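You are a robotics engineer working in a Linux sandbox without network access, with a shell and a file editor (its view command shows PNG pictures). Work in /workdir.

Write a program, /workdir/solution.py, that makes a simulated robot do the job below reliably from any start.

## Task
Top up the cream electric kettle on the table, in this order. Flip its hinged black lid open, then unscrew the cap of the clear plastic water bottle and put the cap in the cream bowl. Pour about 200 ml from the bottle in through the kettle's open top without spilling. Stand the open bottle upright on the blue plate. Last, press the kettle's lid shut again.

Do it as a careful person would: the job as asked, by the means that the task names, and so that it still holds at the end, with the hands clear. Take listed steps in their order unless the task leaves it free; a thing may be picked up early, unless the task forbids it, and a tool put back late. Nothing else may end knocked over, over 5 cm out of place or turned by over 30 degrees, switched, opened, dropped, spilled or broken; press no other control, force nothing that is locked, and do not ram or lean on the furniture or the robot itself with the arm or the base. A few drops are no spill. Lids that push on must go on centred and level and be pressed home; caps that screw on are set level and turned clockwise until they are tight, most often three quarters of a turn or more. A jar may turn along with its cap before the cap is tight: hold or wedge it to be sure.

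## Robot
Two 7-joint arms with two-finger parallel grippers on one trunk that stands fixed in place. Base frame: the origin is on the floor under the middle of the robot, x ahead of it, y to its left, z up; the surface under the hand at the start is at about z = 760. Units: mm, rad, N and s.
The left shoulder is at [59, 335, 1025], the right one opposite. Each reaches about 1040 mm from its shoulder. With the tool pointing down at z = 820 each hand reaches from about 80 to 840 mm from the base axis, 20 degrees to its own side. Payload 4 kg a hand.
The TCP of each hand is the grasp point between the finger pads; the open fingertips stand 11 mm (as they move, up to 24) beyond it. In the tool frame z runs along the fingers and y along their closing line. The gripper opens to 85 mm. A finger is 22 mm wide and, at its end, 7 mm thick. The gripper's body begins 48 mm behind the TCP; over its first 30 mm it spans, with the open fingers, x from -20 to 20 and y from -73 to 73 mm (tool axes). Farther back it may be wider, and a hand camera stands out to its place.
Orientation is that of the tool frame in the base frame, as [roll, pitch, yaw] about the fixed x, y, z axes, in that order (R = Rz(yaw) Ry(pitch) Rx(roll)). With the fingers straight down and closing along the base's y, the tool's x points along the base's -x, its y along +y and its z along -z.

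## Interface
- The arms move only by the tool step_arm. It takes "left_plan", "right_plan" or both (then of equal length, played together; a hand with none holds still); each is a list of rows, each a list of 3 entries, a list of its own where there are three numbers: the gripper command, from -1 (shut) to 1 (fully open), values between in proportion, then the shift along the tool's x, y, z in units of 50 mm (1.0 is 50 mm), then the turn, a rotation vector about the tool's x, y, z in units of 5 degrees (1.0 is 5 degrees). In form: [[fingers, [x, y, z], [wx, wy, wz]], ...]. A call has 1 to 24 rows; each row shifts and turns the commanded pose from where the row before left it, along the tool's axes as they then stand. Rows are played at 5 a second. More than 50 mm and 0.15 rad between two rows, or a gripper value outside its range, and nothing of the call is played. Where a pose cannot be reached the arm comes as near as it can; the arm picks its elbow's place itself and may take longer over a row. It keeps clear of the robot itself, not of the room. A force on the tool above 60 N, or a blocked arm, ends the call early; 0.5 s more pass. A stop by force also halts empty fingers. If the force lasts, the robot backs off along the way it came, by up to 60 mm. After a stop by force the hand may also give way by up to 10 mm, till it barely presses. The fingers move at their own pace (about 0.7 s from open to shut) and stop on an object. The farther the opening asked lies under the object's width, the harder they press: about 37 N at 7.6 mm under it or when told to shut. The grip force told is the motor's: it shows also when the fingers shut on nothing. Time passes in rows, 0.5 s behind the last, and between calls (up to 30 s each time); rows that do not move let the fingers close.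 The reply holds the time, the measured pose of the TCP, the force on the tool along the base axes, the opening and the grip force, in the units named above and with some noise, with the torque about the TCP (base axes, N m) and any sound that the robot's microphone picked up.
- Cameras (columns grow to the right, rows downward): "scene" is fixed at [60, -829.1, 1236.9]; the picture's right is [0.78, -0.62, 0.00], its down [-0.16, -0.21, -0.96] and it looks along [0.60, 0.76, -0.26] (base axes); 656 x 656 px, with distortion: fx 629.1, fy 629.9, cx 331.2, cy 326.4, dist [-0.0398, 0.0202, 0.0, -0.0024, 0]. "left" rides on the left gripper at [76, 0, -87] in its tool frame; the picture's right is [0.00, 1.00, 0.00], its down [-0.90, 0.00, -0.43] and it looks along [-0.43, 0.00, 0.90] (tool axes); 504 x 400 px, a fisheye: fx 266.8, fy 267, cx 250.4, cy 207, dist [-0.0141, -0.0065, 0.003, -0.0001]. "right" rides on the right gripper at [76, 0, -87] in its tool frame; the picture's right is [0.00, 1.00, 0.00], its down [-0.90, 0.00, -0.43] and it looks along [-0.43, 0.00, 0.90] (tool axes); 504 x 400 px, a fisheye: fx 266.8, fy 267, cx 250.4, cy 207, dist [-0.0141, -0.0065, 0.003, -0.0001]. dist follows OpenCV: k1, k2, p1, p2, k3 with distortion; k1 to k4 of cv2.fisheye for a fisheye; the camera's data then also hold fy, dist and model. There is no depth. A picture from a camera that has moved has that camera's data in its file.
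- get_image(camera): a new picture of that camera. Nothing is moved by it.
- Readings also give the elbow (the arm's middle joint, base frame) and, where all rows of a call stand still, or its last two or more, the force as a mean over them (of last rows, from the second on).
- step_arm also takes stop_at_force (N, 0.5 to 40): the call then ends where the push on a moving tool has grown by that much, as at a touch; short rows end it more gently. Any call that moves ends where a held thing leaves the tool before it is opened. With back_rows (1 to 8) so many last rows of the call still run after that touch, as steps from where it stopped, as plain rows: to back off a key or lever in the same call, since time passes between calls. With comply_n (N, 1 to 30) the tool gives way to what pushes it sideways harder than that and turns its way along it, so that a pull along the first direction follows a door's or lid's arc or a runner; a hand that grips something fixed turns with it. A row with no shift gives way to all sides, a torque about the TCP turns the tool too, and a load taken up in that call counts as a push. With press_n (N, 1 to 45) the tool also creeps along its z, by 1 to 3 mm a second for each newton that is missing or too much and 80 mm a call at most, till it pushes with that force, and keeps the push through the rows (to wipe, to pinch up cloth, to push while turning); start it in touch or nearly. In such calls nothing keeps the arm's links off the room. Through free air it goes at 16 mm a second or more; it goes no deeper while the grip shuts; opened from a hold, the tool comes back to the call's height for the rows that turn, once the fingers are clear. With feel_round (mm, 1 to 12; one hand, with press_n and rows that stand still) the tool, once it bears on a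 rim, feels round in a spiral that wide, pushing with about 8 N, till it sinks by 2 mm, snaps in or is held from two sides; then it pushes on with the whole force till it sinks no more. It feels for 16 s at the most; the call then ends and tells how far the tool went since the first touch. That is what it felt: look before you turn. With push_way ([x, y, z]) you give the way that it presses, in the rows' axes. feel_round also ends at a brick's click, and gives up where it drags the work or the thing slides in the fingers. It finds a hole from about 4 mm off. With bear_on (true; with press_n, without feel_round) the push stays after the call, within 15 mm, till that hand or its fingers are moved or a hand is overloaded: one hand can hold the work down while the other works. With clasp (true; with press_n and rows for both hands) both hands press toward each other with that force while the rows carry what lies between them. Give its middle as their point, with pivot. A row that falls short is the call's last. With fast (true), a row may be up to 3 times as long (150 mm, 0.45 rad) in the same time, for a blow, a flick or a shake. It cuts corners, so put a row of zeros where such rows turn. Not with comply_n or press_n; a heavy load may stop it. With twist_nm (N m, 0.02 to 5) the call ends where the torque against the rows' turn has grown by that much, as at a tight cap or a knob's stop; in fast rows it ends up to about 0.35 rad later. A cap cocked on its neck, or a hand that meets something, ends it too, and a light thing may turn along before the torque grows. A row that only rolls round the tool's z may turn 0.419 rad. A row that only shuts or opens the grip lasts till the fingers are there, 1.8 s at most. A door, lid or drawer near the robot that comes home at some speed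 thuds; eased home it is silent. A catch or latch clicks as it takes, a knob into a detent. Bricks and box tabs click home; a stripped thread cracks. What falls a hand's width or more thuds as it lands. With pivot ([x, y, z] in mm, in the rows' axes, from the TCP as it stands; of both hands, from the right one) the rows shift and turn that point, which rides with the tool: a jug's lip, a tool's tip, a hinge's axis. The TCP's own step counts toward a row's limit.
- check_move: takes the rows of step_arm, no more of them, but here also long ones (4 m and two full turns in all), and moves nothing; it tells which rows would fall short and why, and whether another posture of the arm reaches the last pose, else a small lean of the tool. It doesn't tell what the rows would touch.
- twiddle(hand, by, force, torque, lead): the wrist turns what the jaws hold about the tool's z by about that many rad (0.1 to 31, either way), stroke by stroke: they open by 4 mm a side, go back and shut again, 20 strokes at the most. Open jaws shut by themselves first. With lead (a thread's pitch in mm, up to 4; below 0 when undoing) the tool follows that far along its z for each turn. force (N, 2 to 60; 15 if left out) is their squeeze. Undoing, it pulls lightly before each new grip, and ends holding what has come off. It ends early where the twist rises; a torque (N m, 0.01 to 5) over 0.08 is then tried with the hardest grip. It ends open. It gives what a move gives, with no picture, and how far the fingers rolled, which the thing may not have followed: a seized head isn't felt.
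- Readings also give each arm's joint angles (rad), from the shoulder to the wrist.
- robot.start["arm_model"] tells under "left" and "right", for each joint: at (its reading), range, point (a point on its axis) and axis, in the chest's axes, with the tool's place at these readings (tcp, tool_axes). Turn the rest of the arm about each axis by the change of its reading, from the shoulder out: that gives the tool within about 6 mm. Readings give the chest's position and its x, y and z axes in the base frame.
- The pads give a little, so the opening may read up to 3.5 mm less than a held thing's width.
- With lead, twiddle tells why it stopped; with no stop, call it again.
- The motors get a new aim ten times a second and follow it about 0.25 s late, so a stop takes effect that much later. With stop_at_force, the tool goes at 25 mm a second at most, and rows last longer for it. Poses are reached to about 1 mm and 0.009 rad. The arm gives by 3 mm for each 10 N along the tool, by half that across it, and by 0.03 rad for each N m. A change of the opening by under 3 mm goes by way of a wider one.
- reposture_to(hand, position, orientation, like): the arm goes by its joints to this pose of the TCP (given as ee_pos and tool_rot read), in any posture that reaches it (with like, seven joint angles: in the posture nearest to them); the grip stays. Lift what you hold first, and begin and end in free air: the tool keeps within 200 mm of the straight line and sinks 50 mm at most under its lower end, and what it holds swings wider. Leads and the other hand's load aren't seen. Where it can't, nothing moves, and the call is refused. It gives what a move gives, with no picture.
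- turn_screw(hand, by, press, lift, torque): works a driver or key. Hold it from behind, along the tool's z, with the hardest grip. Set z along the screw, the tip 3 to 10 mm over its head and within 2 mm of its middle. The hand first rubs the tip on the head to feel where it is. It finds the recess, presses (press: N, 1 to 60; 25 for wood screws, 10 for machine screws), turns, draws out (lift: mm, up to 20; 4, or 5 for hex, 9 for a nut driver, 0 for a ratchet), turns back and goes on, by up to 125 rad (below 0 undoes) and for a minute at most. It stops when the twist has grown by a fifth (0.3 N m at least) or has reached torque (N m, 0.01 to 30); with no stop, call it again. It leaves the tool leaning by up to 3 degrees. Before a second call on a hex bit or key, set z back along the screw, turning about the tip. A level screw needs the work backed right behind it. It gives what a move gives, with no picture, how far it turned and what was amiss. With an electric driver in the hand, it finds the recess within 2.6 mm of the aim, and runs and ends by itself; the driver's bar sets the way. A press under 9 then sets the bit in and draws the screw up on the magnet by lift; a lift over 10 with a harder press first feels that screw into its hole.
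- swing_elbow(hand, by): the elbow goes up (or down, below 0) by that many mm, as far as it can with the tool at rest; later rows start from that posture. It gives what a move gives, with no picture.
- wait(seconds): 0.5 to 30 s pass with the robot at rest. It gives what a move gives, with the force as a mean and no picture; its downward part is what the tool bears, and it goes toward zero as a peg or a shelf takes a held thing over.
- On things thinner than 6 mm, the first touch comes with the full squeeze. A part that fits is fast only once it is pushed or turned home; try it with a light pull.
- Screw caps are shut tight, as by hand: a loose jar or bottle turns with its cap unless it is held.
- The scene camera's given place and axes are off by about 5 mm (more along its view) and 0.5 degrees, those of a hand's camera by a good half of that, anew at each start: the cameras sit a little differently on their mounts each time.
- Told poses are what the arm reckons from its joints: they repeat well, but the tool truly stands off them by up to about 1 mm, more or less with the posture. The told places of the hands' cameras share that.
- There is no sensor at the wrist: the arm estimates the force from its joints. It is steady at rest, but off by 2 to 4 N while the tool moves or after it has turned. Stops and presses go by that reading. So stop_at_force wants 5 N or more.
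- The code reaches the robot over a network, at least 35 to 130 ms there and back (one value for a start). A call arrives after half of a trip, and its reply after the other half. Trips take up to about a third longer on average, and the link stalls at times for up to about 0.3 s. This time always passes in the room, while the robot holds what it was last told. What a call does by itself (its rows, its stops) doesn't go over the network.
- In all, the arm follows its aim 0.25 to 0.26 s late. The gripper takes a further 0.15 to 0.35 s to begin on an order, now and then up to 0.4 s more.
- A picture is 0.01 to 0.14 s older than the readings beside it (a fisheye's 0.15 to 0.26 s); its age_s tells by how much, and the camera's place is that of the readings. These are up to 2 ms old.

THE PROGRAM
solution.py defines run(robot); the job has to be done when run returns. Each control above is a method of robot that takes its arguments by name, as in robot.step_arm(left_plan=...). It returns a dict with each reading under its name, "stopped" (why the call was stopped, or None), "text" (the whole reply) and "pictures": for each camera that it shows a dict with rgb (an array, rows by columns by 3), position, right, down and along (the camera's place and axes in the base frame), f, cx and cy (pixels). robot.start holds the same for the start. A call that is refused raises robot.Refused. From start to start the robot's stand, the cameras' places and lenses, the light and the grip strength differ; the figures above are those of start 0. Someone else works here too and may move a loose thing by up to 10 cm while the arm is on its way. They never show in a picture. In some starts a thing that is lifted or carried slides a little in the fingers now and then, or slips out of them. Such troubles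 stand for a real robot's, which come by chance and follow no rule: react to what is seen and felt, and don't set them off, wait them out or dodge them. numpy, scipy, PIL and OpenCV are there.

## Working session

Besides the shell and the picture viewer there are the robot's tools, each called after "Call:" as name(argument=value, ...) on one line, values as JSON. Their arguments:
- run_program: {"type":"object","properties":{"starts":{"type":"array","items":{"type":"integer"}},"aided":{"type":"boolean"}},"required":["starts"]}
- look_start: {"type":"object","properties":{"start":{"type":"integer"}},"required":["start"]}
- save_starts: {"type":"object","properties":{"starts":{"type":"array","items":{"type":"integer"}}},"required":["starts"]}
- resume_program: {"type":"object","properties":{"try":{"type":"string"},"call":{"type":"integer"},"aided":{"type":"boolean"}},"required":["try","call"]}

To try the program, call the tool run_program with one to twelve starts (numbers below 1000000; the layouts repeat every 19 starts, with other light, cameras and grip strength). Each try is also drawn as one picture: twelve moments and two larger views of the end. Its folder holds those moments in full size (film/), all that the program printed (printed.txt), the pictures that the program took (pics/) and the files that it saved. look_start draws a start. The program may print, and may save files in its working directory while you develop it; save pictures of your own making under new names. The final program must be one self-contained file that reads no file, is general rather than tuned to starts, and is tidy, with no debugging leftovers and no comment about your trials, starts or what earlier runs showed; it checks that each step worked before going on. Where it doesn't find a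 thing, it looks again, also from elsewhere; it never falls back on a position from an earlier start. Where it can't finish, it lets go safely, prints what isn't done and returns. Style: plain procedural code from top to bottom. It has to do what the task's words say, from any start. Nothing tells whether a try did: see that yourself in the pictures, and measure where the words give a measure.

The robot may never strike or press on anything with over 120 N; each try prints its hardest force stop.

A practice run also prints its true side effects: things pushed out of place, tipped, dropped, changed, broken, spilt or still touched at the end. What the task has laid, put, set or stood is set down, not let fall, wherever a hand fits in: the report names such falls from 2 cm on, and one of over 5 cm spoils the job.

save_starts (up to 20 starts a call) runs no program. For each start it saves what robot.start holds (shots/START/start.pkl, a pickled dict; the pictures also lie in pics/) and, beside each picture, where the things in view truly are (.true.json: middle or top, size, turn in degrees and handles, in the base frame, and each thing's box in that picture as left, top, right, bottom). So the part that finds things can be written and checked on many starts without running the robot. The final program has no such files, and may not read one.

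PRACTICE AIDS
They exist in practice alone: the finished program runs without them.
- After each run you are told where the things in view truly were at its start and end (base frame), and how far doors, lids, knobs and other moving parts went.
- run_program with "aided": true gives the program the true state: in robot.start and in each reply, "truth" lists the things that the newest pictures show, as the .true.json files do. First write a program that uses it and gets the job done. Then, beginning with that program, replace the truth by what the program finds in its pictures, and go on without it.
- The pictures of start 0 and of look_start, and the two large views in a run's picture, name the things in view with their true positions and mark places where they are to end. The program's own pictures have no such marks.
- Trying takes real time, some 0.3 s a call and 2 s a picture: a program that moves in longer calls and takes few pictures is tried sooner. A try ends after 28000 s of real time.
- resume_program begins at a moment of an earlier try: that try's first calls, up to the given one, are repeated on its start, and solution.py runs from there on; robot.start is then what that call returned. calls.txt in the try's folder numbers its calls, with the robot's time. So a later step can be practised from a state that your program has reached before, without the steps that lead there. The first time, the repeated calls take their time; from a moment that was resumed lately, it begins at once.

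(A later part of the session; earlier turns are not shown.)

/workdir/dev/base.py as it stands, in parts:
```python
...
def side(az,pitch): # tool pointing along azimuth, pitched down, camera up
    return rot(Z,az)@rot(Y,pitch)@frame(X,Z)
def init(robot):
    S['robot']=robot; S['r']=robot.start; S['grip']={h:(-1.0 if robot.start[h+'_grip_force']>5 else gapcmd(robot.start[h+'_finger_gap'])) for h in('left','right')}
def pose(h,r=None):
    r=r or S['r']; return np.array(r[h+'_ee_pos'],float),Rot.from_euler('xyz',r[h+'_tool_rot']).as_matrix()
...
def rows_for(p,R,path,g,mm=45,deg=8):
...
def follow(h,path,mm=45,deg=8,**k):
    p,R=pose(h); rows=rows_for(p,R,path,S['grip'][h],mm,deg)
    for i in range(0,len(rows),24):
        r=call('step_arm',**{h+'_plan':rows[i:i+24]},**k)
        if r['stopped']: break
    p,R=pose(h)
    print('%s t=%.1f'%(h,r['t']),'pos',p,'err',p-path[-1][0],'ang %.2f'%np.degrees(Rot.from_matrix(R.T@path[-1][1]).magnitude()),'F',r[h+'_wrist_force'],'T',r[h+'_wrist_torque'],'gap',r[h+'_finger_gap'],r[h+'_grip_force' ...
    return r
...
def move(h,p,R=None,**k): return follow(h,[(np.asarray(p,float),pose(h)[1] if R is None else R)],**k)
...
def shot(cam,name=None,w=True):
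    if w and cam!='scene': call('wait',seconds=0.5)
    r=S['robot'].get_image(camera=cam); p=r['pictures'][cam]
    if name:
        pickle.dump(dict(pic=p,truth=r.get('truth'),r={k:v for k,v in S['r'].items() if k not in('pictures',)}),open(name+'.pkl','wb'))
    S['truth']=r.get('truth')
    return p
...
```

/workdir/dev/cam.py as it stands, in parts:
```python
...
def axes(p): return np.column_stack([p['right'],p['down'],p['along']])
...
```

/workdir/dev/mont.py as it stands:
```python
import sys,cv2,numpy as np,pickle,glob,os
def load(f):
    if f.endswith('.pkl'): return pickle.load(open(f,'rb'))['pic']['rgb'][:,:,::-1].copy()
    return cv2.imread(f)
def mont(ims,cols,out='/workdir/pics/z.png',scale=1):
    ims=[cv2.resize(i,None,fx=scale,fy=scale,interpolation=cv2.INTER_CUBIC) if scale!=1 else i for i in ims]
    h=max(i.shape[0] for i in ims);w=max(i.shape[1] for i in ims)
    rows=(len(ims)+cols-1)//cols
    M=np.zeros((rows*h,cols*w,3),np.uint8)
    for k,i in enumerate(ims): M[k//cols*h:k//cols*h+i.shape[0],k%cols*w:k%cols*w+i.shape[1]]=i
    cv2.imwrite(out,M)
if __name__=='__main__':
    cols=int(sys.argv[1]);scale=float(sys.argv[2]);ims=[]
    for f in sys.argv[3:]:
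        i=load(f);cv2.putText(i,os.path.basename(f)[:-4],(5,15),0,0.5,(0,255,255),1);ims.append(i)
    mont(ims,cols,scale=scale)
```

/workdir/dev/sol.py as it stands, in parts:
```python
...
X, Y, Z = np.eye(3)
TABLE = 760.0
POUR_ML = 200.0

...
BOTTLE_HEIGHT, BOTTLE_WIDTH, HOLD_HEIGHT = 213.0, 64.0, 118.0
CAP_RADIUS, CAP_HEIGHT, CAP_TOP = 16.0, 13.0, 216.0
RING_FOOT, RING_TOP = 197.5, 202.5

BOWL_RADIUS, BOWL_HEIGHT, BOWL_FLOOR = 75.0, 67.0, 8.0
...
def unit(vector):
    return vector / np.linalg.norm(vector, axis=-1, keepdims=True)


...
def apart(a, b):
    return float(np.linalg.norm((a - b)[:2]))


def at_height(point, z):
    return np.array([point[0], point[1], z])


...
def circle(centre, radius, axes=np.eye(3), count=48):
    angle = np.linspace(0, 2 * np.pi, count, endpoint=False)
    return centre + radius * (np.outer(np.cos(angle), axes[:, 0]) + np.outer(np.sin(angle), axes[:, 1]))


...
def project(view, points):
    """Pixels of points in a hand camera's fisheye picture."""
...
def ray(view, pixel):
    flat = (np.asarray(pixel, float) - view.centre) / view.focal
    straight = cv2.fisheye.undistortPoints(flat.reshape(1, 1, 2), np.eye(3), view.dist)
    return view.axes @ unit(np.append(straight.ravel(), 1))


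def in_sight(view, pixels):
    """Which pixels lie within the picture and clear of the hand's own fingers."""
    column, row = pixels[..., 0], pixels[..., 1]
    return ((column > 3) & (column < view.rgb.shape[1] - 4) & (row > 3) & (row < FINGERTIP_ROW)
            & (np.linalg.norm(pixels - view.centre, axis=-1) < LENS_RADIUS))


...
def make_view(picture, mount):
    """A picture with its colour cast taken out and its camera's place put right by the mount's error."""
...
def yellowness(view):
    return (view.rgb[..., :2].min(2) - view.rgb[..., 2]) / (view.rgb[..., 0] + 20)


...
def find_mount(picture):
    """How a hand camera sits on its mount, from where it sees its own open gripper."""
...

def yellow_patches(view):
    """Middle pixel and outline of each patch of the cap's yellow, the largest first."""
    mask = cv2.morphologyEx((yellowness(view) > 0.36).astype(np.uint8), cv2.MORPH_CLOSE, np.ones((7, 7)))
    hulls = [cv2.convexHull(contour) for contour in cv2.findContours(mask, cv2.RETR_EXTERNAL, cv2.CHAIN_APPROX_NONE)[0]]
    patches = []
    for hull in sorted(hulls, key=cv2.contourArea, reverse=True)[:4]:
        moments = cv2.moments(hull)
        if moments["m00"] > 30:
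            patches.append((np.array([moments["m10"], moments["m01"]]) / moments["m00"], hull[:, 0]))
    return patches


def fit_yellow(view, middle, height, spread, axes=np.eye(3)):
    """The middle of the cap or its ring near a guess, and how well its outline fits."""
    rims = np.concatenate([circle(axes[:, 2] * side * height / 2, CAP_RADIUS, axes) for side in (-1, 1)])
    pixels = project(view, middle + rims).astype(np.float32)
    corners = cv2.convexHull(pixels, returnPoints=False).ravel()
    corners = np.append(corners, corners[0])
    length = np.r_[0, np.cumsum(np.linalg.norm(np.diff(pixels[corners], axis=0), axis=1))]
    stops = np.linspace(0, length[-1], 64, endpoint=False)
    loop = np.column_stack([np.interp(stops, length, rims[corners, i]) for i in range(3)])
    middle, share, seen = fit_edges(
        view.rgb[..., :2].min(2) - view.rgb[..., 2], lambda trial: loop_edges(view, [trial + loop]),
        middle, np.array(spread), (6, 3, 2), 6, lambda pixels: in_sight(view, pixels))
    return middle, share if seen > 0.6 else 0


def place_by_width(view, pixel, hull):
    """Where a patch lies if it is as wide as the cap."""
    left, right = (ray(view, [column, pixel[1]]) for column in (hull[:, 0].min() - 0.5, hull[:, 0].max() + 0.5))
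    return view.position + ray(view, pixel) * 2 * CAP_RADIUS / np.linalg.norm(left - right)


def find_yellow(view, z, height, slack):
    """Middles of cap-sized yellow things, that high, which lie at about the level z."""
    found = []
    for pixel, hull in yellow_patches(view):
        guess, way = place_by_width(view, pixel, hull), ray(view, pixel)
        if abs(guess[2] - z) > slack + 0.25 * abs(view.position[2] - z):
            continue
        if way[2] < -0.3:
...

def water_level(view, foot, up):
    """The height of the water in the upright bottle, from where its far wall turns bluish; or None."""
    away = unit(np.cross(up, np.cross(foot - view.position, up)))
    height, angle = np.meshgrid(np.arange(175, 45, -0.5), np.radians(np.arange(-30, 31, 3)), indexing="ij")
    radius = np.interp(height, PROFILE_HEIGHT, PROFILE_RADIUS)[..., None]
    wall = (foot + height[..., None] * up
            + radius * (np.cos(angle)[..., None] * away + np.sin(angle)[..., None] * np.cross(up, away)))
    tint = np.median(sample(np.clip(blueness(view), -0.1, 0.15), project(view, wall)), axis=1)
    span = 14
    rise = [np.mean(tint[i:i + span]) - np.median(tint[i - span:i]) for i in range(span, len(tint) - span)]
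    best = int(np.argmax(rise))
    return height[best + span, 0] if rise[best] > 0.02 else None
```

View /workdir/start0/pics/000_scene.png

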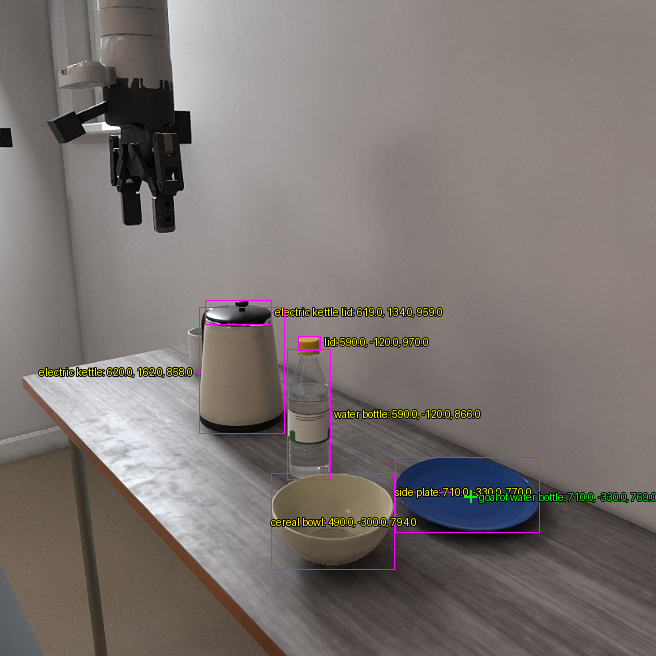

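```bash
cd /workdir; python3 - <<'E'
import json,glob,pickle,numpy as np
np.set_printoptions(precision=1,suppress=True,linewidth=200)
for s in range(19):
    d=pickle.load(open(f'shots/{s}/start.pkl','rb'))
    f=glob.glob(f'shots/{s}/**/*scene*.true.json',recursive=True)
    t=json.load(open(f[0]))
    t=t if isinstance(t,list) else t.get('things',t)
    print(s,d['left_ee_pos'],d['right_ee_pos'],[(x['name'][:9],x.get('centre') or x.get('middle'),x.get('turn')) for x in t])
print(t)
E
python3 dev/mont.py 4 0.8 runs/003_start0/l_over.pkl runs/003_start0/r_over.pkl runs/003_start0/l_k110.pkl runs/003_start0/l_open2.pkl runs/005_start0/l_b0.pkl runs/005_start0/l_b1.pkl runs/005_start0/l_b2.pkl runs/005_start0/l_b3.pkl runs/005_start0/r_c0.pkl runs/005_start0/r_c1.pkl runs/005_start0/r_c3.pkl runs/005_start0/r_c6.pkl runs/006_start0/l_up.pkl runs/006_start0/l_t0.pkl runs/006_start0/l_t80.pkl runs/006_start0/r_t0.pkl
```

```text
0 [320.0, 564.5, 1166.1] [354.4, -126.4, 1166.1] [('electric ', [619.0, 134.0, 959.0], None), ('water bot', [590.0, -120.0, 866.0], None), ('electric ', [620.0, 162.0, 858.0], None), ('side plat', [710.0, -330.0, 770.0], None), ('lid', [590.0, -120.0, 970.0], None), ('cereal bo', [490.0, -300.0, 794.0], None)]
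1 [297.7, 586.2, 1166.2] [363.6, -96.1, 1165.9] [('electric ', [569.0, 183.0, 959.0], None), ('water bot', [540.0, -70.0, 866.0], None), ('electric ', [570.0, 211.0, 858.0], None), ('side plat', [660.0, -280.0, 770.0], None), ('lid', [540.0, -70.0, 970.0], None), ('cereal bo', [440.0, -250.0, 794.0], None)]
2 [300.3, 584.8, 1166.5] [358.0, -117.0, 1192.4] [('electric ', [619.0, 183.0, 959.0], None), ('water bot', [590.0, -70.0, 866.0], None), ('electric ', [620.0, 211.0, 858.0], None), ('side plat', [710.0, -280.0, 770.0], None), ('lid', [590.0, -70.0, 970.0], None), ('cereal bo', [490.0, -250.0, 794.0], None)]
3 [319.6, 564.6, 1200.5] [350.7, -137.5, 1166.5] [('electric ', [619.0, 134.0, 959.0], None), ('water bot', [590.0, -120.0, 866.0], None), ('electric ', [620.0, 162.0, 858.0], None), ('side plat', [710.0, -330.0, 770.0], None), ('lid', [590.0, -120.0, 970.0], None), ('cereal bo', [490.0, -300.0, 794.0], None)]
4 [319.2, 199.5, 1240.0] [365.5, -88.6, 1165.8] [('electric ', [569.0, 183.0, 959.0], None), ('water bot', [540.0, -70.0, 866.0], None), ('electric ', [570.0, 211.0, 858.0], None), ('side plat', [660.0, -280.0, 770.0], None), ('lid', [540.0, -70.0, 970.0], None), ('cereal bo', [440.0, -250.0, 794.0], None)]
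5 [412.1, 203.6, 1166.0] [349.0, -139.0, 1198.3] [('electric ', [619.0, 183.0, 959.0], None), ('water bot', [590.0, -70.0, 866.0], None), ('electric ', [620.0, 211.0, 858.0], None), ('side plat', [710.0, -280.0, 770.0], None), ('lid', [590.0, -70.0, 970.0], None), ('cereal bo', [490.0, -250.0, 794.0], None)]
6 [320.4, 564.3, 1195.2] [341.4, -159.8, 1217.0] [('electric ', [619.0, 133.0, 959.0], None), ('water bot', [590.0, -120.0, 866.0], None), ('electric ', [620.0, 161.0, 858.0], None), ('side plat', [710.0, -330.0, 770.0], None), ('lid', [590.0, -120.0, 970.0], None)]
7 [396.7, 231.5, 1166.4] [352.6, -131.6, 1166.1] [('electric ', [569.0, 183.0, 959.0], None), ('water bot', [540.0, -70.0, 866.0], None), ('electric ', [570.0, 211.0, 858.0], None), ('side plat', [660.0, -280.0, 770.0], None), ('lid', [540.0, -70.0, 970.0], None), ('cereal bo', [440.0, -250.0, 794.0], None)]
8 [399.1, 228.9, 1166.3] [347.0, -145.5, 1186.9] [('electric ', [619.0, 183.0, 959.0], None), ('water bot', [590.0, -70.0, 866.0], None), ('electric ', [620.0, 211.0, 858.0], None), ('side plat', [710.0, -280.0, 770.0], None), ('lid', [590.0, -70.0, 970.0], None), ('cereal bo', [490.0, -250.0, 794.0], None)]
9 [319.0, 564.8, 1165.9] [349.8, -137.9, 1166.3] [('electric ', [619.0, 134.0, 959.0], None), ('water bot', [590.0, -120.0, 866.0], None), ('electric ', [620.0, 162.0, 858.0], None), ('side plat', [710.0, -330.0, 770.0], None), ('lid', [590.0, -120.0, 970.0], None), ('cereal bo', [490.0, -300.0, 794.0], None)]
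10 [299.8, 585.2, 1166.0] [358.3, -113.4, 1166.1] [('electric ', [569.0, 183.0, 959.0], None), ('water bot', [540.0, -70.0, 866.0], None), ('electric ', [570.0, 211.0, 858.0], None), ('side plat', [660.0, -280.0, 770.0], None), ('lid', [540.0, -70.0, 970.0], None), ('cereal bo', [440.0, -250.0, 794.0], None)]
11 [409.0, 210.0, 1166.2] [354.3, -126.4, 1166.2] [('electric ', [619.0, 183.0, 959.0], None), ('water bot', [590.0, -70.0, 866.0], None), ('electric ', [620.0, 211.0, 858.0], None), ('side plat', [710.0, -280.0, 770.0], None), ('lid', [590.0, -70.0, 970.0], None), ('cereal bo', [490.0, -250.0, 794.0], None)]
12 [297.5, 586.0, 1165.5] [359.0, -109.3, 1166.0] [('electric ', [569.0, 183.0, 959.0], None), ('water bot', [540.0, -70.0, 866.0], None), ('electric ', [570.0, 211.0, 858.0], None), ('side plat', [660.0, -280.0, 770.0], None), ('lid', [540.0, -70.0, 970.0], None), ('cereal bo', [440.0, -250.0, 794.0], None)]
13 [412.9, 201.0, 1166.2] [361.3, -104.7, 1191.0] [('electric ', [619.0, 183.0, 959.0], None), ('water bot', [590.0, -70.0, 866.0], None), ('electric ', [620.0, 211.0, 858.0], None), ('side plat', [710.0, -280.0, 770.0], None), ('lid', [590.0, -70.0, 970.0], None), ('cereal bo', [490.0, -250.0, 794.0], None)]
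14 [297.5, 586.6, 1165.8] [343.5, -154.4, 1166.3] [('electric ', [569.0, 184.0, 959.0], None), ('water bot', [540.0, -70.0, 866.0], None), ('electric ', [570.0, 212.0, 858.0], None), ('side plat', [660.0, -280.0, 770.0], None), ('lid', [540.0, -70.0, 970.0], None), ('cereal bo', [440.0, -250.0, 794.0], None)]
15 [298.5, 585.3, 1166.2] [351.0, -135.3, 1166.0] [('electric ', [619.0, 184.0, 959.0], None), ('water bot', [590.0, -70.0, 866.0], None), ('electric ', [620.0, 212.0, 858.0], None), ('side plat', [710.0, -280.0, 770.0], None), ('lid', [590.0, -70.0, 970.0], None), ('cereal bo', [490.0, -250.0, 794.0], None)]
16 [337.9, 165.6, 1214.6] [363.8, -96.0, 1166.1] [('electric ', [569.0, 183.0, 959.0], None), ('water bot', [540.0, -70.0, 866.0], None), ('electric ', [570.0, 211.0, 858.0], None), ('side plat', [660.0, -280.0, 770.0], None), ('lid', [540.0, -70.0, 970.0], None), ('cereal bo', [440.0, -250.0, 794.0], None)]
17 [412.3, 203.2, 1166.4] [348.1, -142.4, 1165.7] [('electric ', [619.0, 184.0, 959.0], None), ('water bot', [590.0, -70.0, 866.0], None), ('electric ', [620.0, 212.0, 858.0], None), ('side plat', [710.0, -280.0, 770.0], None), ('lid', [590.0, -70.0, 970.0], None), ('cereal bo', [490.0, -250.0, 794.0], None)]
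18 [299.8, 584.9, 1165.8] [351.6, -135.6, 1166.0] [('electric ', [619.0, 183.0, 959.0], None), ('water bot', [590.0, -70.0, 866.0], None), ('electric ', [620.0, 211.0, 858.0], None), ('side plat', [710.0, -280.0, 770.0], None), ('lid', [590.0, -70.0, 970.0], None), ('cereal bo', [490.0, -250.0, 794.0], None)]
[{'name': 'electric kettle lid', 'centre': [619.0, 183.0, 959.0], 'handles': [[620.0, 167.0, 982.0]], 'moves': 'turns', 'axis': [-1.0, 0.0, 0.0], 'pivot': [620.0, 242.0, 959.0], 'now': -0.0, 'shut_open': [0.0, 82.0], 'box': [215, 280, 284, 306]}, {'name': 'water bottle', 'centre': [590.0, -70.0, 866.0], 'size': [64.0, 64.0, 213.0], 'yaw': 90.0, 'tilt': 0, 'foot_top_z': [760.0, 973.0], 'box': [280, 334, 326, 468]}, {'name': 'electric kettle', 'centre': [620.0, 211.0, 858.0], 'size': [219.0, 156.0, 196.0], 'yaw': 90.0, 'tilt': 0, 'foot_top_z': [760.0, 956.0], 'handles': [[620.0, 305.0, 873.0]], 'box': [210, 288, 295, 419]}, {'name': 'side plate', 'centre': [710.0, -280.0, 770.0], 'size': [200.0, 197.0, 20.0], 'yaw': 90.0, 'tilt': 0, 'foot_top_z': [760.0, 780.0], 'box': [385, 458, 541, 543]}, {'name': 'lid', 'centre': [590.0, -70.0, 970.0], 'size': [32.0, 32.0, 13.0], 'yaw': 90.0, 'tilt': 0, 'foot_top_z': [963.0, 976.0], 'box': [291, 321, 313, 336]}, {'name': 'cereal bowl', 'centre': [490.0, -250.0, 794.0], 'size': [150.0, 148.0, 68.0], 'yaw': 90.0, 'tilt': 0, 'foot_top_z': [760.0, 828.0], 'box': [234, 467, 364, 569]}]
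```

View /workdir/pics/z.png

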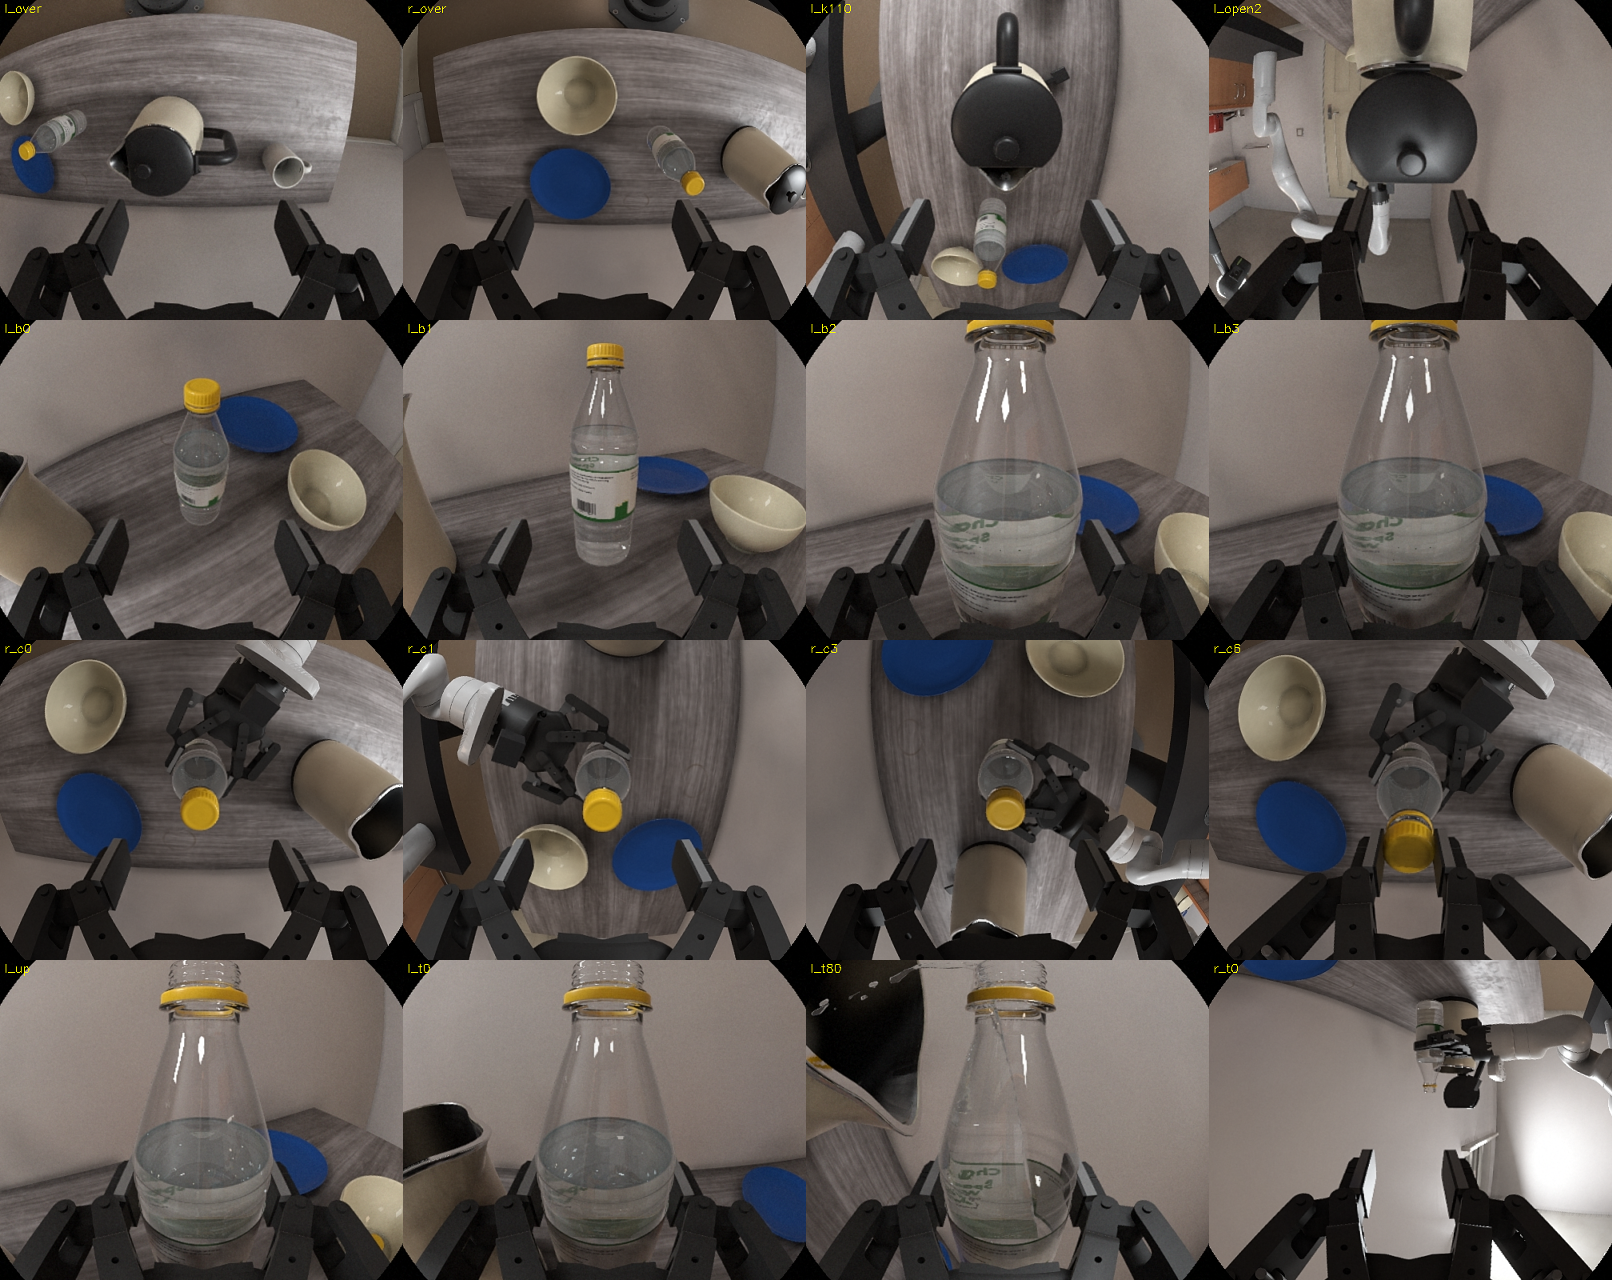

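```bash
cd /workdir; cat > dev/t2.py <<'E'
import sys,time; sys.path.insert(0,'/workdir/dev')
from sol import *; import pickle
from mont import mont
np.set_printoptions(precision=1,suppress=True,linewidth=200)
def L(f): return pickle.load(open(f,'rb'))
s=L('shots/0/start.pkl'); M={h:find_mount(s['pictures'][h]) for h in('left','right')}
ims=[]
for f in ['003_start0/l_over','003_start0/r_over','005_start0/l_b0','005_start0/l_b1','005_start0/r_c0','005_start0/r_c1','005_start0/r_c3','006_start0/l_up','006_start0/l_t80']:
    d=L('runs/'+f+'.pkl'); h='left' if '/l_' in f else 'right'; v=make_view(d['pic'],M[h])
    if '006' in f:
        p=np.array(d['r']['left_ee_pos']);R=Rotation.from_euler('xyz',d['r']['left_tool_rot']).as_matrix()
        A=R[:,[1,2,0]]; foot=p-114.5*R[:,0]; hs=[197.5,202.5]; c=foot+200*R[:,0]
    else:
        t=[t for t in d['truth'] if t['name']=='lid'][0]; print(t['centre'])
        foot=np.array([*t['centre'][:2],760.]); A=np.eye(3); hs=[197.5,203,216]; c=foot+[0,0,207]
    u=project(v,c).astype(int); w=70 if '006' in f else 35; k=6 if w==35 else 3
    im=np.pad(d['pic']['rgb'][:,:,::-1],((w,w),(w,w),(0,0)))[u[1]:u[1]+2*w,u[0]:u[0]+2*w]
    im=cv2.resize(im,None,fx=k,fy=k,interpolation=cv2.INTER_CUBIC)
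    for z in hs:
        for q in project(v,circle(foot+z*A[:,2],16,A)):
            cv2.circle(im,tuple(((q-u+w+0.5)*k).astype(int)),1,(255,0,0),-1)
    ims.append(im)
mont(ims,3)
E
python3 dev/t2.py
```

```text
[590.0, -120.0, 970.0]
[590.0, -120.0, 970.0]
[590.0, -120.0, 970.0]
[590.0, -120.0, 970.0]
[590.0, -120.0, 970.0]
[590.0, -120.0, 970.0]
[590.0, -120.0, 970.0]
```

View /workdir/pics/z.png

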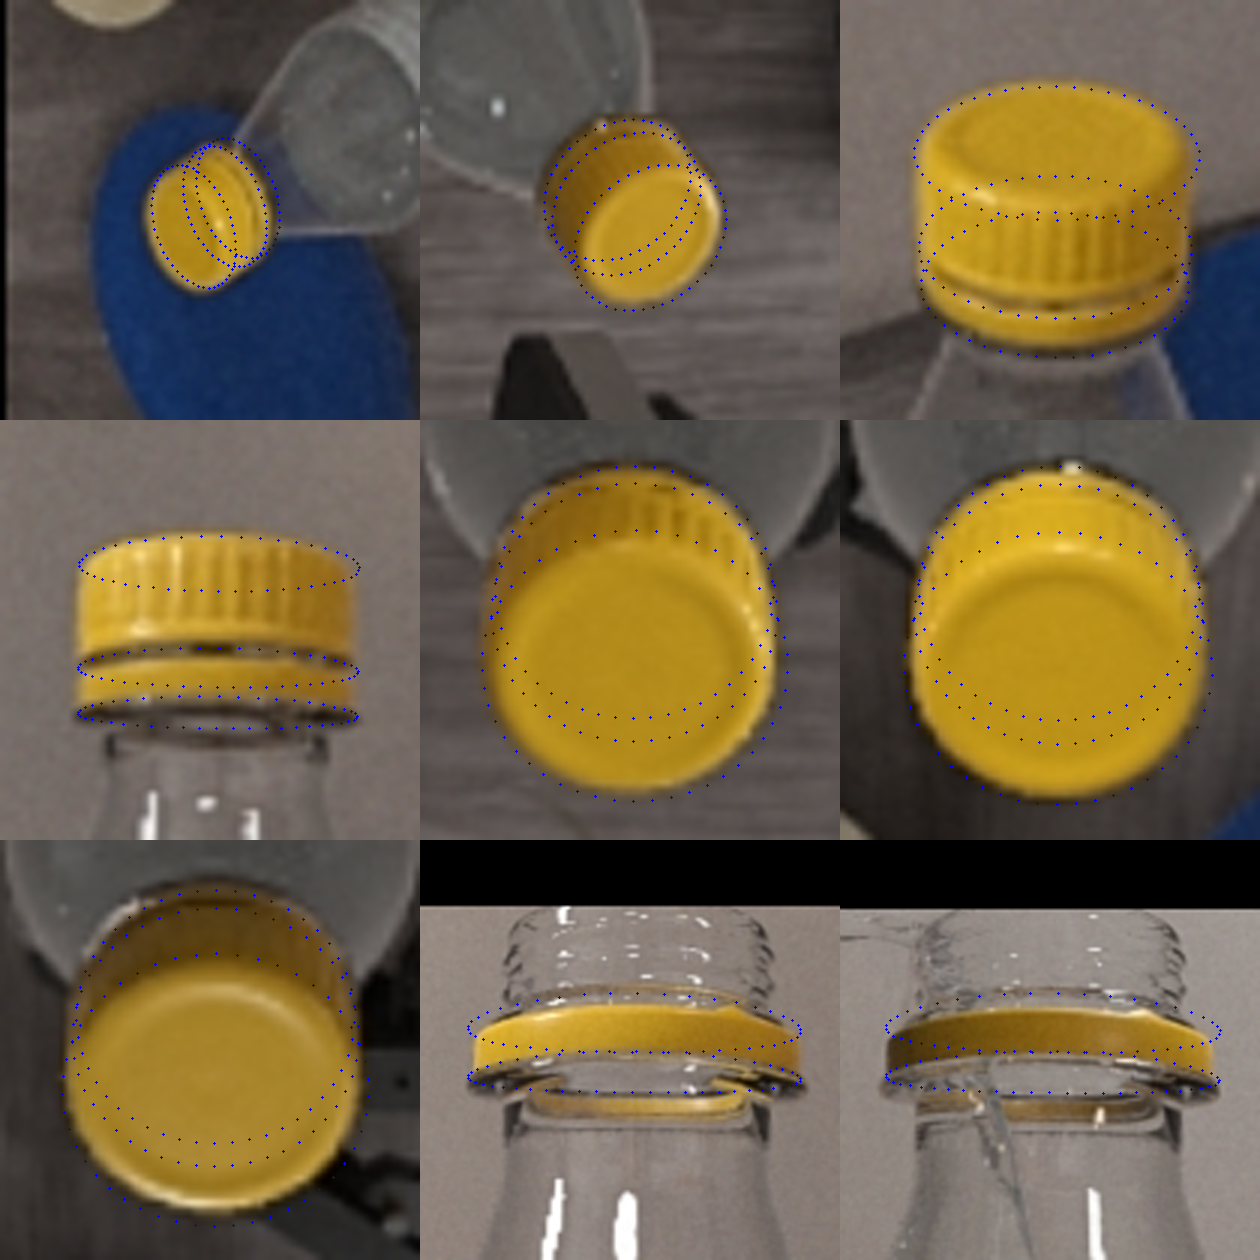

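```bash
cd /workdir; python3 - <<'E'
s=open('dev/sol.py').read()
a=s.index('def yellow_patches'); b=s.index('def water_level')
new='''def yellow_patches(view):
    """The convex outlines of patches of the cap's yellow, the paler cuts first."""
    yellow, hulls = yellowness(view), []
    for least in (0.33, 0.42, 0.52):
        mask = cv2.morphologyEx((yellow > least).astype(np.uint8), cv2.MORPH_CLOSE, np.ones((7, 7)))
        found = map(cv2.convexHull, cv2.findContours(mask, cv2.RETR_EXTERNAL, cv2.CHAIN_APPROX_NONE)[0])
        hulls += sorted(found, key=cv2.contourArea, reverse=True)[:5]
    return [hull[:, 0] for hull in hulls if cv2.contourArea(hull) > 40 and in_sight(view, hull[:, 0]).mean() > 0.7]


def fit_yellow(view, hull, shape, guess, spread, axes):
    """The middle of a turned shape that has this outline, or None if it doesn't fit."""
    rims = np.concatenate([circle(height * axes[:, 2], radius, axes) for height, radius in shape])
    ways = circle(np.zeros(3), 1, count=16)[:, :2]
    outline = (hull @ ways.T).max(0) + 0.5

    def extents(middle):
        return project(view, middle + rims) @ ways.T

    outermost = rims[extents(guess).argmax(0)]
    away = np.cross(axes[:, 2], np.cross(guess - view.position, axes[:, 2]))
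    shown = (outermost @ axes[:, 2] > 0) | (outermost @ away < 0)

    def misses(middle):
        return np.r_[(extents(middle).max(0) - outline)[shown], (middle - guess) / spread]

    middle = least_squares(misses, guess, loss="soft_l1").x
    fits = np.percentile(np.abs(misses(middle)[:-3]), 75) < 0.8 + 0.04 * np.ptp(hull, axis=0).max()
    return middle if fits else None


def place_by_width(view, hull):
    """Where a patch lies if it is as wide as the cap."""
    (left, top), (right, bottom) = hull.min(0) - 0.5, hull.max(0) + 0.5
    sides = np.array([ray(view, [column, (top + bottom) / 2]) for column in (left, right)])
    return view.position + unit(sides.sum(0)) * 2 * CAP_RADIUS / np.linalg.norm(sides[0] - sides[1])


def find_yellow(view, shape, z, slack):
    """Middles of upright yellow things of that shape which lie at about the level z."""
    found = []
    for hull in yellow_patches(view):
        guess = place_by_width(view, hull)
        way = unit(guess - view.position)
        if abs(guess[2] - z) > 10 + slack + 0.25 * abs(view.position[2] - z):
            continue
        if way[2] < -0.3:
            guess = view.position + way * (z - view.position[2]) / way[2]
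        middle = fit_yellow(view, hull, shape, at_height(guess, z), np.array([30, 30, slack]), np.eye(3))
        if middle is not None and middle[0] > NEAREST and all(apart(middle, other) > 25 for other in found):
            found.append(middle)
    return found


def find_bottle(view):
    """The middle of the foot of the capped bottle, or None."""
    found = find_yellow(view, SEALED_SHAPE, TABLE + SEALED_HEIGHT, 0.3)
    return at_height(found[0], TABLE) if found else None


def find_ring(view, expected, axes):
    """The middle of the open bottle's ring near an expected place, or None."""
    for hull in yellow_patches(view):
        guess = place_by_width(view, hull)
        if np.linalg.norm(guess - expected) < 50:
            ring = fit_yellow(view, hull, RING_SHAPE, guess, 30, axes)
            if ring is not None:
                return ring
    return None


'''
s=s[:a]+new+s[b:]
s=s.replace('''CAP_RADIUS, CAP_HEIGHT, CAP_TOP = 16.0, 13.0, 216.0
RING_FOOT, RING_TOP = 197.5, 202.5
''','''CAP_RADIUS, CAP_TOP, RING_HEIGHT, SEALED_HEIGHT = 15.7, 216.0, 200.0, 207.0
# Heights from the middle and radii of the cap, of the ring, and of both together.
CAP_SHAPE = [(-6.5, CAP_RADIUS), (4.5, CAP_RADIUS), (6.5, 13.7)]
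RING_SHAPE = [(-2.0, CAP_RADIUS), (2.0, CAP_RADIUS)]
SEALED_SHAPE = [(-9.0, CAP_RADIUS), (7.0, CAP_RADIUS), (9.0, 13.7)]
''')
s=s.replace("TABLE = 760.0\n","TABLE, NEAREST = 760.0, 200.0\n")
open('dev/sol.py','w').write(s)
E
cat > dev/t1.py <<'E'
import sys,time; sys.path.insert(0,'/workdir/dev')
from sol import *; import pickle
from mont import mont
np.set_printoptions(precision=1,suppress=True,linewidth=200)
def L(f): return pickle.load(open(f,'rb'))
s=L('shots/0/start.pkl'); M={h:find_mount(s['pictures'][h]) for h in('left','right')}; print(M)
import glob
for f in sorted(glob.glob('runs/00[356]_start0/[lr]_*.pkl')):
    d=L(f); h='left' if '/l_' in f else 'right'; v=make_view(d['pic'],M[h]); t=time.time()
    o=dict(bottle=find_bottle(v),cap=find_yellow(v,CAP_SHAPE,TABLE+12,3) or None)
    if h=='left' and '006' in f:
        p=np.array(d['r']['left_ee_pos']);R=Rotation.from_euler('xyz',d['r']['left_tool_rot']).as_matrix()
        r=find_ring(v,p+82*R[:,0],R[:,[1,2,0]]); o['ring']=None if r is None else R.T@(r-p)
    print(f[5:],{k:x for k,x in o.items() if x is not None},'%.1fs'%(time.time()-t))
E
python3 dev/t1.py; grep -n "'lid'" runs/006_start0/printed.txt
```

```text
{'left': array([-3.1, -1.3,  5.5,  0. ,  0.1, -0.4]), 'right': array([ 0.7, -0.3, -0.1, -0.1,  0. , -0.4])}
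003_start0/l_k110.pkl {} 0.0s
003_start0/l_k14.pkl {} 0.0s
003_start0/l_k50.pkl {} 0.0s
003_start0/l_kg.pkl {} 0.0s
003_start0/l_open.pkl {} 0.0s
003_start0/l_open2.pkl {} 0.0s
003_start0/l_over.pkl {'bottle': array([ 591.8, -123.8,  760. ])} 0.1s
003_start0/r_over.pkl {'bottle': array([ 589.6, -120.3,  760. ])} 0.1s
005_start0/l_b0.pkl {'bottle': array([ 591.8, -120.4,  760. ])} 0.1s
005_start0/l_b1.pkl {'bottle': array([ 589.3, -119.2,  760. ])} 0.1s
005_start0/l_b2.pkl {} 0.0s
005_start0/l_b3.pkl {} 0.1s
005_start0/l_c5.pkl {} 0.1s
005_start0/l_c6.pkl {} 0.1s
005_start0/r_c0.pkl {'bottle': array([ 590. , -120.4,  760. ])} 0.0s
005_start0/r_c1.pkl {'bottle': array([ 589.7, -120.2,  760. ])} 0.0s
005_start0/r_c2.pkl {'bottle': array([ 589.8, -119.7,  760. ])} 0.1s
005_start0/r_c3.pkl {'bottle': array([ 589.8, -120. ,  760. ])} 0.1s
005_start0/r_c5.pkl {} 0.0s
005_start0/r_c6.pkl {} 0.0s
006_start0/l_g.pkl {'ring': array([86. ,  0.2,  3.9])} 0.1s
006_start0/l_t0.pkl {'ring': array([86.3,  0.2,  5.2])} 0.1s
006_start0/l_t60.pkl {'ring': array([86.8,  0.7,  6.3])} 0.1s
006_start0/l_t68.pkl {'ring': array([85.8,  0.2,  5.8])} 0.1s
006_start0/l_t72.pkl {'ring': array([86.5,  0.1,  6. ])} 0.1s
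006_start0/l_t74.pkl {'ring': array([85.8,  0.2,  6. ])} 0.1s
006_start0/l_t76.pkl {'ring': array([86.2,  0.6,  6.5])} 0.1s
006_start0/l_t78.pkl {'ring': array([86.1, -0.1,  6.1])} 0.1s
006_start0/l_t80.pkl {'ring': array([86.4,  0.3,  6.8])} 0.1s
006_start0/l_t82.pkl {'ring': array([86. , -0.1,  6.7])} 0.1s
006_start0/l_t84.pkl {'ring': array([86. ,  0.2,  7.4])} 0.1s
006_start0/l_t85.pkl {'ring': array([86.3,  0.4,  6.9])} 0.1s
006_start0/l_t86.pkl {'ring': array([86.4,  0.4,  7. ])} 0.1s
006_start0/l_t86b.pkl {'ring': array([86.3,  0.2,  6.7])} 0.1s
006_start0/l_u0.pkl {'ring': array([86.6,  0.4,  5.2])} 0.1s
006_start0/l_u68.pkl {'ring': array([86.1,  0.2,  6. ])} 0.1s
006_start0/l_up.pkl {'ring': array([86. ,  0.2,  3.5])} 0.1s
006_start0/r_bowl.pkl {} 0.0s
006_start0/r_bowl2.pkl {} 0.0s
006_start0/r_bowl3.pkl {'cap': [array([ 491.3, -301.2,  772.6])]} 0.1s
006_start0/r_t0.pkl {} 0.0s
006_start0/r_t60.pkl {} 0.0s
006_start0/r_t86.pkl {} 0.0s
006_start0/r_u0.pkl {} 0.0s
006_start0/r_up.pkl {} 0.0s
7:[{'name': 'lid', 'centre': [490.0, -300.0, 774.0], 'size': [32.0, 32.0, 13.0], 'yaw': 180.0, 'tilt': 0, 'foot_top_z': [768.0, 781.0]}]
```

```bash
cd /workdir; cat > solution.py <<'E'
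import sys; sys.path.insert(0,'/workdir/dev')
from base import *
def run(robot):
    init(robot)
    print(robot.start['arm_model']['left']['range'],robot.start['arm_model']['right']['range'])
    move('right',[430,-330,1200])
    follow('left',[([430,200,1150],side(h,90)) for h in (180,135,90,45,0,-30)])
    move('left',[440,-10,1000],side(-30,30)); 
    move('left',[480,-35,900],side(-30,0)); shot('scene','s0'); shot('right','r0')
    p,R=pose('left'); first=True
    for h in(-60,-30,0,20):
      print('heading',h)
      for wy in (300,240,180,120,60,0,-60):
        out=[]
        for wx in (80,120,160,200,240,280):
            Q=side(h,0); w=np.array([wx,wy,874.]); q=w+310*Q[:,2]
            t=time.time()
            r=robot.check_move(left_plan=rows_for(p,R,[(q,Q)],1,1000,170))
            f=r.get('left hand would fall short')
            if first or (f and wx==80 and h==-30): print({k:v for k,v in r.items() if k!='pictures'},time.time()-t); first=False
            out.append('%4d%s'%(np.linalg.norm(w-[59,335,1025]),'X' if f and f not in('no','False') else ' '))
        print(wy,out)
E
```

```text
(no output)
```

Call:
run_program(starts=[1], aided=true)

```text
start 1: the program ran to its end; ended at 29 s after 176 calls; force stops 0; side effects: none; picture: runs/007_start1/film.png
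truly, at the start (base frame, mm): electric kettle lid middle [569.0, 183.0, 959.0], turned to -0.0 degrees (shut 0.0, open 82.0); water bottle middle [540.0, -70.0, 866.0], turned 90.0 degrees; electric kettle middle [570.0, 211.0, 858.0], turned 90.0 degrees; side plate middle [660.0, -280.0, 770.0], turned 90.0 degrees; lid middle [540.0, -70.0, 970.0], turned 90.0 degrees; cereal bowl middle [440.0, -250.0, 794.0], turned 90.0 degrees
truly, at the end (base frame, mm): electric kettle lid middle [569.0, 183.0, 959.0], turned to -0.0 degrees (shut 0.0, open 82.0); water bottle middle [540.0, -70.0, 866.0], turned 90.0 degrees; electric kettle middle [570.0, 211.0, 858.0], turned 90.0 degrees; side plate middle [660.0, -280.0, 770.0], turned 90.0 degrees; lid middle [540.0, -70.0, 970.0], turned 90.0 degrees; cereal bowl middle [440.0, -250.0, 794.0], turned 90.0 degrees
truly, parts that move: electric kettle lid turns from 0 (shut) to 82 (open) degrees: -0 at the start, -0 to -0 on the way, -0 at the end
, 'foot_top_z': [963.0, 976.0]}, {'name': 'cereal bowl', 'centre': [440.0, -250.0, 794.0], 'size': [150.0, 148.0, 68.0], 'yaw': 90.0, 'tilt': 0, 'foot_top_z': [760.0, 828.0]}]} 0.2583353519439697
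0 [' 368X', ' 372X', ' 381X', ' 393X', ' 409X', ' 428X']
{'stopped': None, 'text': "left hand would fall short: row 1 (row 1: the arm would meet the robot's body; short by 210.0 mm and 0.279 rad; another posture of the arm reaches the last pose)", 'left hand would fall short': "row 1 (row 1: the arm would meet the robot's body; short by 210.0 mm and 0.279 rad; another posture of the arm reaches the last pose)", 'truth': [{'name': 'electric kettle lid', 'centre': [569.0, 183.0, 959.0], 'handles': [[570.0, 167.0, 982.0]], 'moves': 'turns', 'axis': [-1.0, 0.0, 0.0], 'pivot': [570.0, 242.0, 959.0], 'now': -0.0, 'shut_open': [0.0, 82.0]}, {'name': 'water bottle', 'centre': [540.0, -70.0, 866.0], 'size': [64.0, 64.0, 213.0], 'yaw': 90.0, 'tilt': 0, 'foot_top_z': [760.0, 973.0]}, {'name': 'electric kettle', 'centre': [570.0, 211.0, 858.0], 'size': [219.0, 156.0, 196.0], 'yaw': 90.0, 'tilt': 0, 'foot_top_z': [760.0, 956.0], 'handles': [[570.0, 305.0, 873.0]]}, {'name': 'side plate', 'centre': [660.0, -280.0, 770.0], 'size': [200.0, 197.0, 20.0], 'yaw': 90.0, 'tilt': 0, 'foot_top_z': [760.0, 780.0]}, {'name': 'lid', 'centre': [540.0, -70.0, 970.0], 'size': [32.0, 32.0, 13.0], 'yaw': 90.0, 'tilt': 0, 'foot_top_z': [963.0, 976.0]}, {'name': 'cereal bowl', 'centre': [440.0, -250.0, 794.0], 'size': [150.0, 148.0, 68.0], 'yaw': 90.0, 'tilt': 0, 'foot_top_z': [760.0, 828.0]}]} 0.2194657325744629
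-60 [' 423X', ' 427X', ' 434X', ' 445X', ' 459X', ' 477X']
heading 0
300 [' 156X', ' 166X', ' 185X', ' 209X', ' 238X', ' 269X']
240 [' 179X', ' 188X', ' 205X', ' 227X', ' 254X', ' 284X']
180 [' 217X', ' 224X', ' 238X', ' 258X', ' 282X', ' 309X']
120 [' 263X', ' 269X', ' 281X', ' 298X', ' 319X', ' 343X']
60 [' 314X', ' 319X', ' 329X', ' 343X', ' 362X', ' 383X']
0 [' 368X', ' 372X', ' 381X', ' 393X', ' 409X', ' 428X']
-60 [' 423X', ' 427X', ' 434X', ' 445X', ' 459X', ' 477X']
heading 20
300 [' 156X', ' 166X', ' 185X', ' 209X', ' 238X', ' 269X']
240 [' 179X', ' 188X', ' 205X', ' 227X', ' 254X', ' 284X']
180 [' 217X', ' 224X', ' 238X', ' 258X', ' 282X', ' 309X']
120 [' 263X', ' 269X', ' 281X', ' 298X', ' 319X', ' 343X']
60 [' 314X', ' 319X', ' 329X', ' 343X', ' 362X', ' 383X']
0 [' 368X', ' 372X', ' 381X', ' 393X', ' 409X', ' 428X']
-60 [' 423X', ' 427X', ' 434X', ' 445X', ' 459X', ' 477X']
```

```bash
cd /workdir; cut -c1-330 runs/007_start1/printed.txt | head -24; python3 dev/mont.py 2 1 runs/007_start1/s0.pkl runs/007_start1/r0.pkl
```

```text
[[-3.05433, 3.05433], [-2.19911, 2.19911], [-3.05433, 3.05433], [0.03491, 2.53073], [-3.05433, 3.05433], [-2.04204, 2.04204], [-3.05433, 3.05433]] [[-3.05433, 3.05433], [-2.19911, 2.19911], [-3.05433, 3.05433], [0.03491, 2.53073], [-3.05433, 3.05433], [-2.04204, 2.04204], [-3.05433, 3.05433]]
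right t=2.3 pos [ 430.6 -329.9 1199.8] err [ 0.6  0.1 -0.2] ang 0.11 F [-2.6, 1.7, -0.7] T [-0.19, -0.26, -0.11] gap 85.2 0.2 q [-0.372, 0.182, -0.48, 1.185, 0.084, 1.794, 3.06] None []
left t=13.3 pos [ 429.7  200.3 1150.4] err [-0.3  0.3  0.4] ang 0.17 F [-0.8, -0.6, 1.3] T [-0.26, 0.0, -0.67] gap 85.2 0.1 q [0.981, 0.225, 0.86, 1.335, -0.168, 1.658, 0.377] None []
left t=17.9 pos [ 440.7  -10.  1001.5] err [0.7 0.  1.5] ang 0.33 F [-0.8, -1.3, 3.2] T [-0.17, 0.57, -0.38] gap 85.2 0.1 q [1.841, 1.347, 2.094, 2.419, -2.004, 1.339, 1.241] None []
left t=19.5 pos [455.  -20.1 964.7] err [-25.   14.9  64.7] ang 19.07 F [0.2, -3.1, 2.8] T [-0.14, 0.51, -0.3] gap 85.2 0.0 q [1.674, 1.906, 2.231, 2.531, -2.403, 1.632, 0.901] None ['left hand out of reach, approached as far as the arm can: row 2 (row 2: joint 4 at its end (1 is at the shoulder); short by 16.0 mm and 0.07 rad)'
heading -60
{'stopped': None, 'text': 'left hand would fall short: row 1 (row 1: joint 4 at its end (1 is at the shoulder); short by 242.0 mm and 0.611 rad; no clear posture reaches the last pose from here; it does with the tool turned by [-0.314, -0.192, -0.367] rad about the base axes)', 'left hand would fall short': 'row 1 (row 1: joint 
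300 [' 156X', ' 166X', ' 185X', ' 209X', ' 238X', ' 269X']
240 [' 179X', ' 188X', ' 205X', ' 227X', ' 254X', ' 284X']
180 [' 217X', ' 224X', ' 238X', ' 258X', ' 282X', ' 309X']
120 [' 263X', ' 269X', ' 281X', ' 298X', ' 319X', ' 343X']
60 [' 314X', ' 319X', ' 329X', ' 343X', ' 362X', ' 383X']
0 [' 368X', ' 372X', ' 381X', ' 393X', ' 409X', ' 428X']
-60 [' 423X', ' 427X', ' 434X', ' 445X', ' 459X', ' 477X']
heading -30
{'stopped': None, 'text': 'left hand would fall short: row 1 (row 1: joint 4 at its end (1 is at the shoulder); short by 215.0 mm and 0.332 rad; no clear posture reaches the last pose from here; it does with the tool turned by [0.0, 0.0, 0.524] rad about the base axes)', 'left hand would fall short': 'row 1 (row 1: joint 4 at it
300 [' 156X', ' 166X', ' 185X', ' 209X', ' 238X', ' 269X']
{'stopped': None, 'text': 'left hand would fall short: row 1 (row 1: joint 4 at its end (1 is at the shoulder); short by 174.0 mm and 0.332 rad; no clear posture reaches the last pose from here; it does with the tool turned by [-0.087, -0.157, 0.192] rad about the base axes)', 'left hand would fall short': 'row 1 (row 1: joint 4
240 [' 179X', ' 188X', ' 205X', ' 227X', ' 254X', ' 284X']
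{'stopped': None, 'text': 'left hand would fall short: row 1 (row 1: joint 4 at its end (1 is at the shoulder); short by 146.0 mm and 0.332 rad; no clear posture reaches the last pose from here; it does with the tool turned by [0.0, 0.0, 0.262] rad about the base axes)', 'left hand would fall short': 'row 1 (row 1: joint 4 at it
180 [' 217X', ' 224X', ' 238X', ' 258X', ' 282X', ' 309X']
{'stopped': None, 'text': 'left hand would fall short: row 1 (row 1: joint 4 at its end (1 is at the shoulder); short by 139.0 mm and 0.332 rad; another posture of the arm reaches the last pose)', 'left hand would fall short': 'row 1 (row 1: joint 4 at its end (1 is at the shoulder); short by 139.0 mm and 0.332 rad; another post
120 [' 263X', ' 269X', ' 281X', ' 298X', ' 319X', ' 343X']
{'stopped': None, 'text': "left hand would fall short: row 1 (row 1: the arm would meet the robot's body; short by 155.0 mm and 0.314 rad; another posture of the arm reaches the last pose)", 'left hand would fall short': "row 1 (row 1: the arm would meet the robot's body; short by 155.0 mm and 0.314 rad; another posture of the a
```

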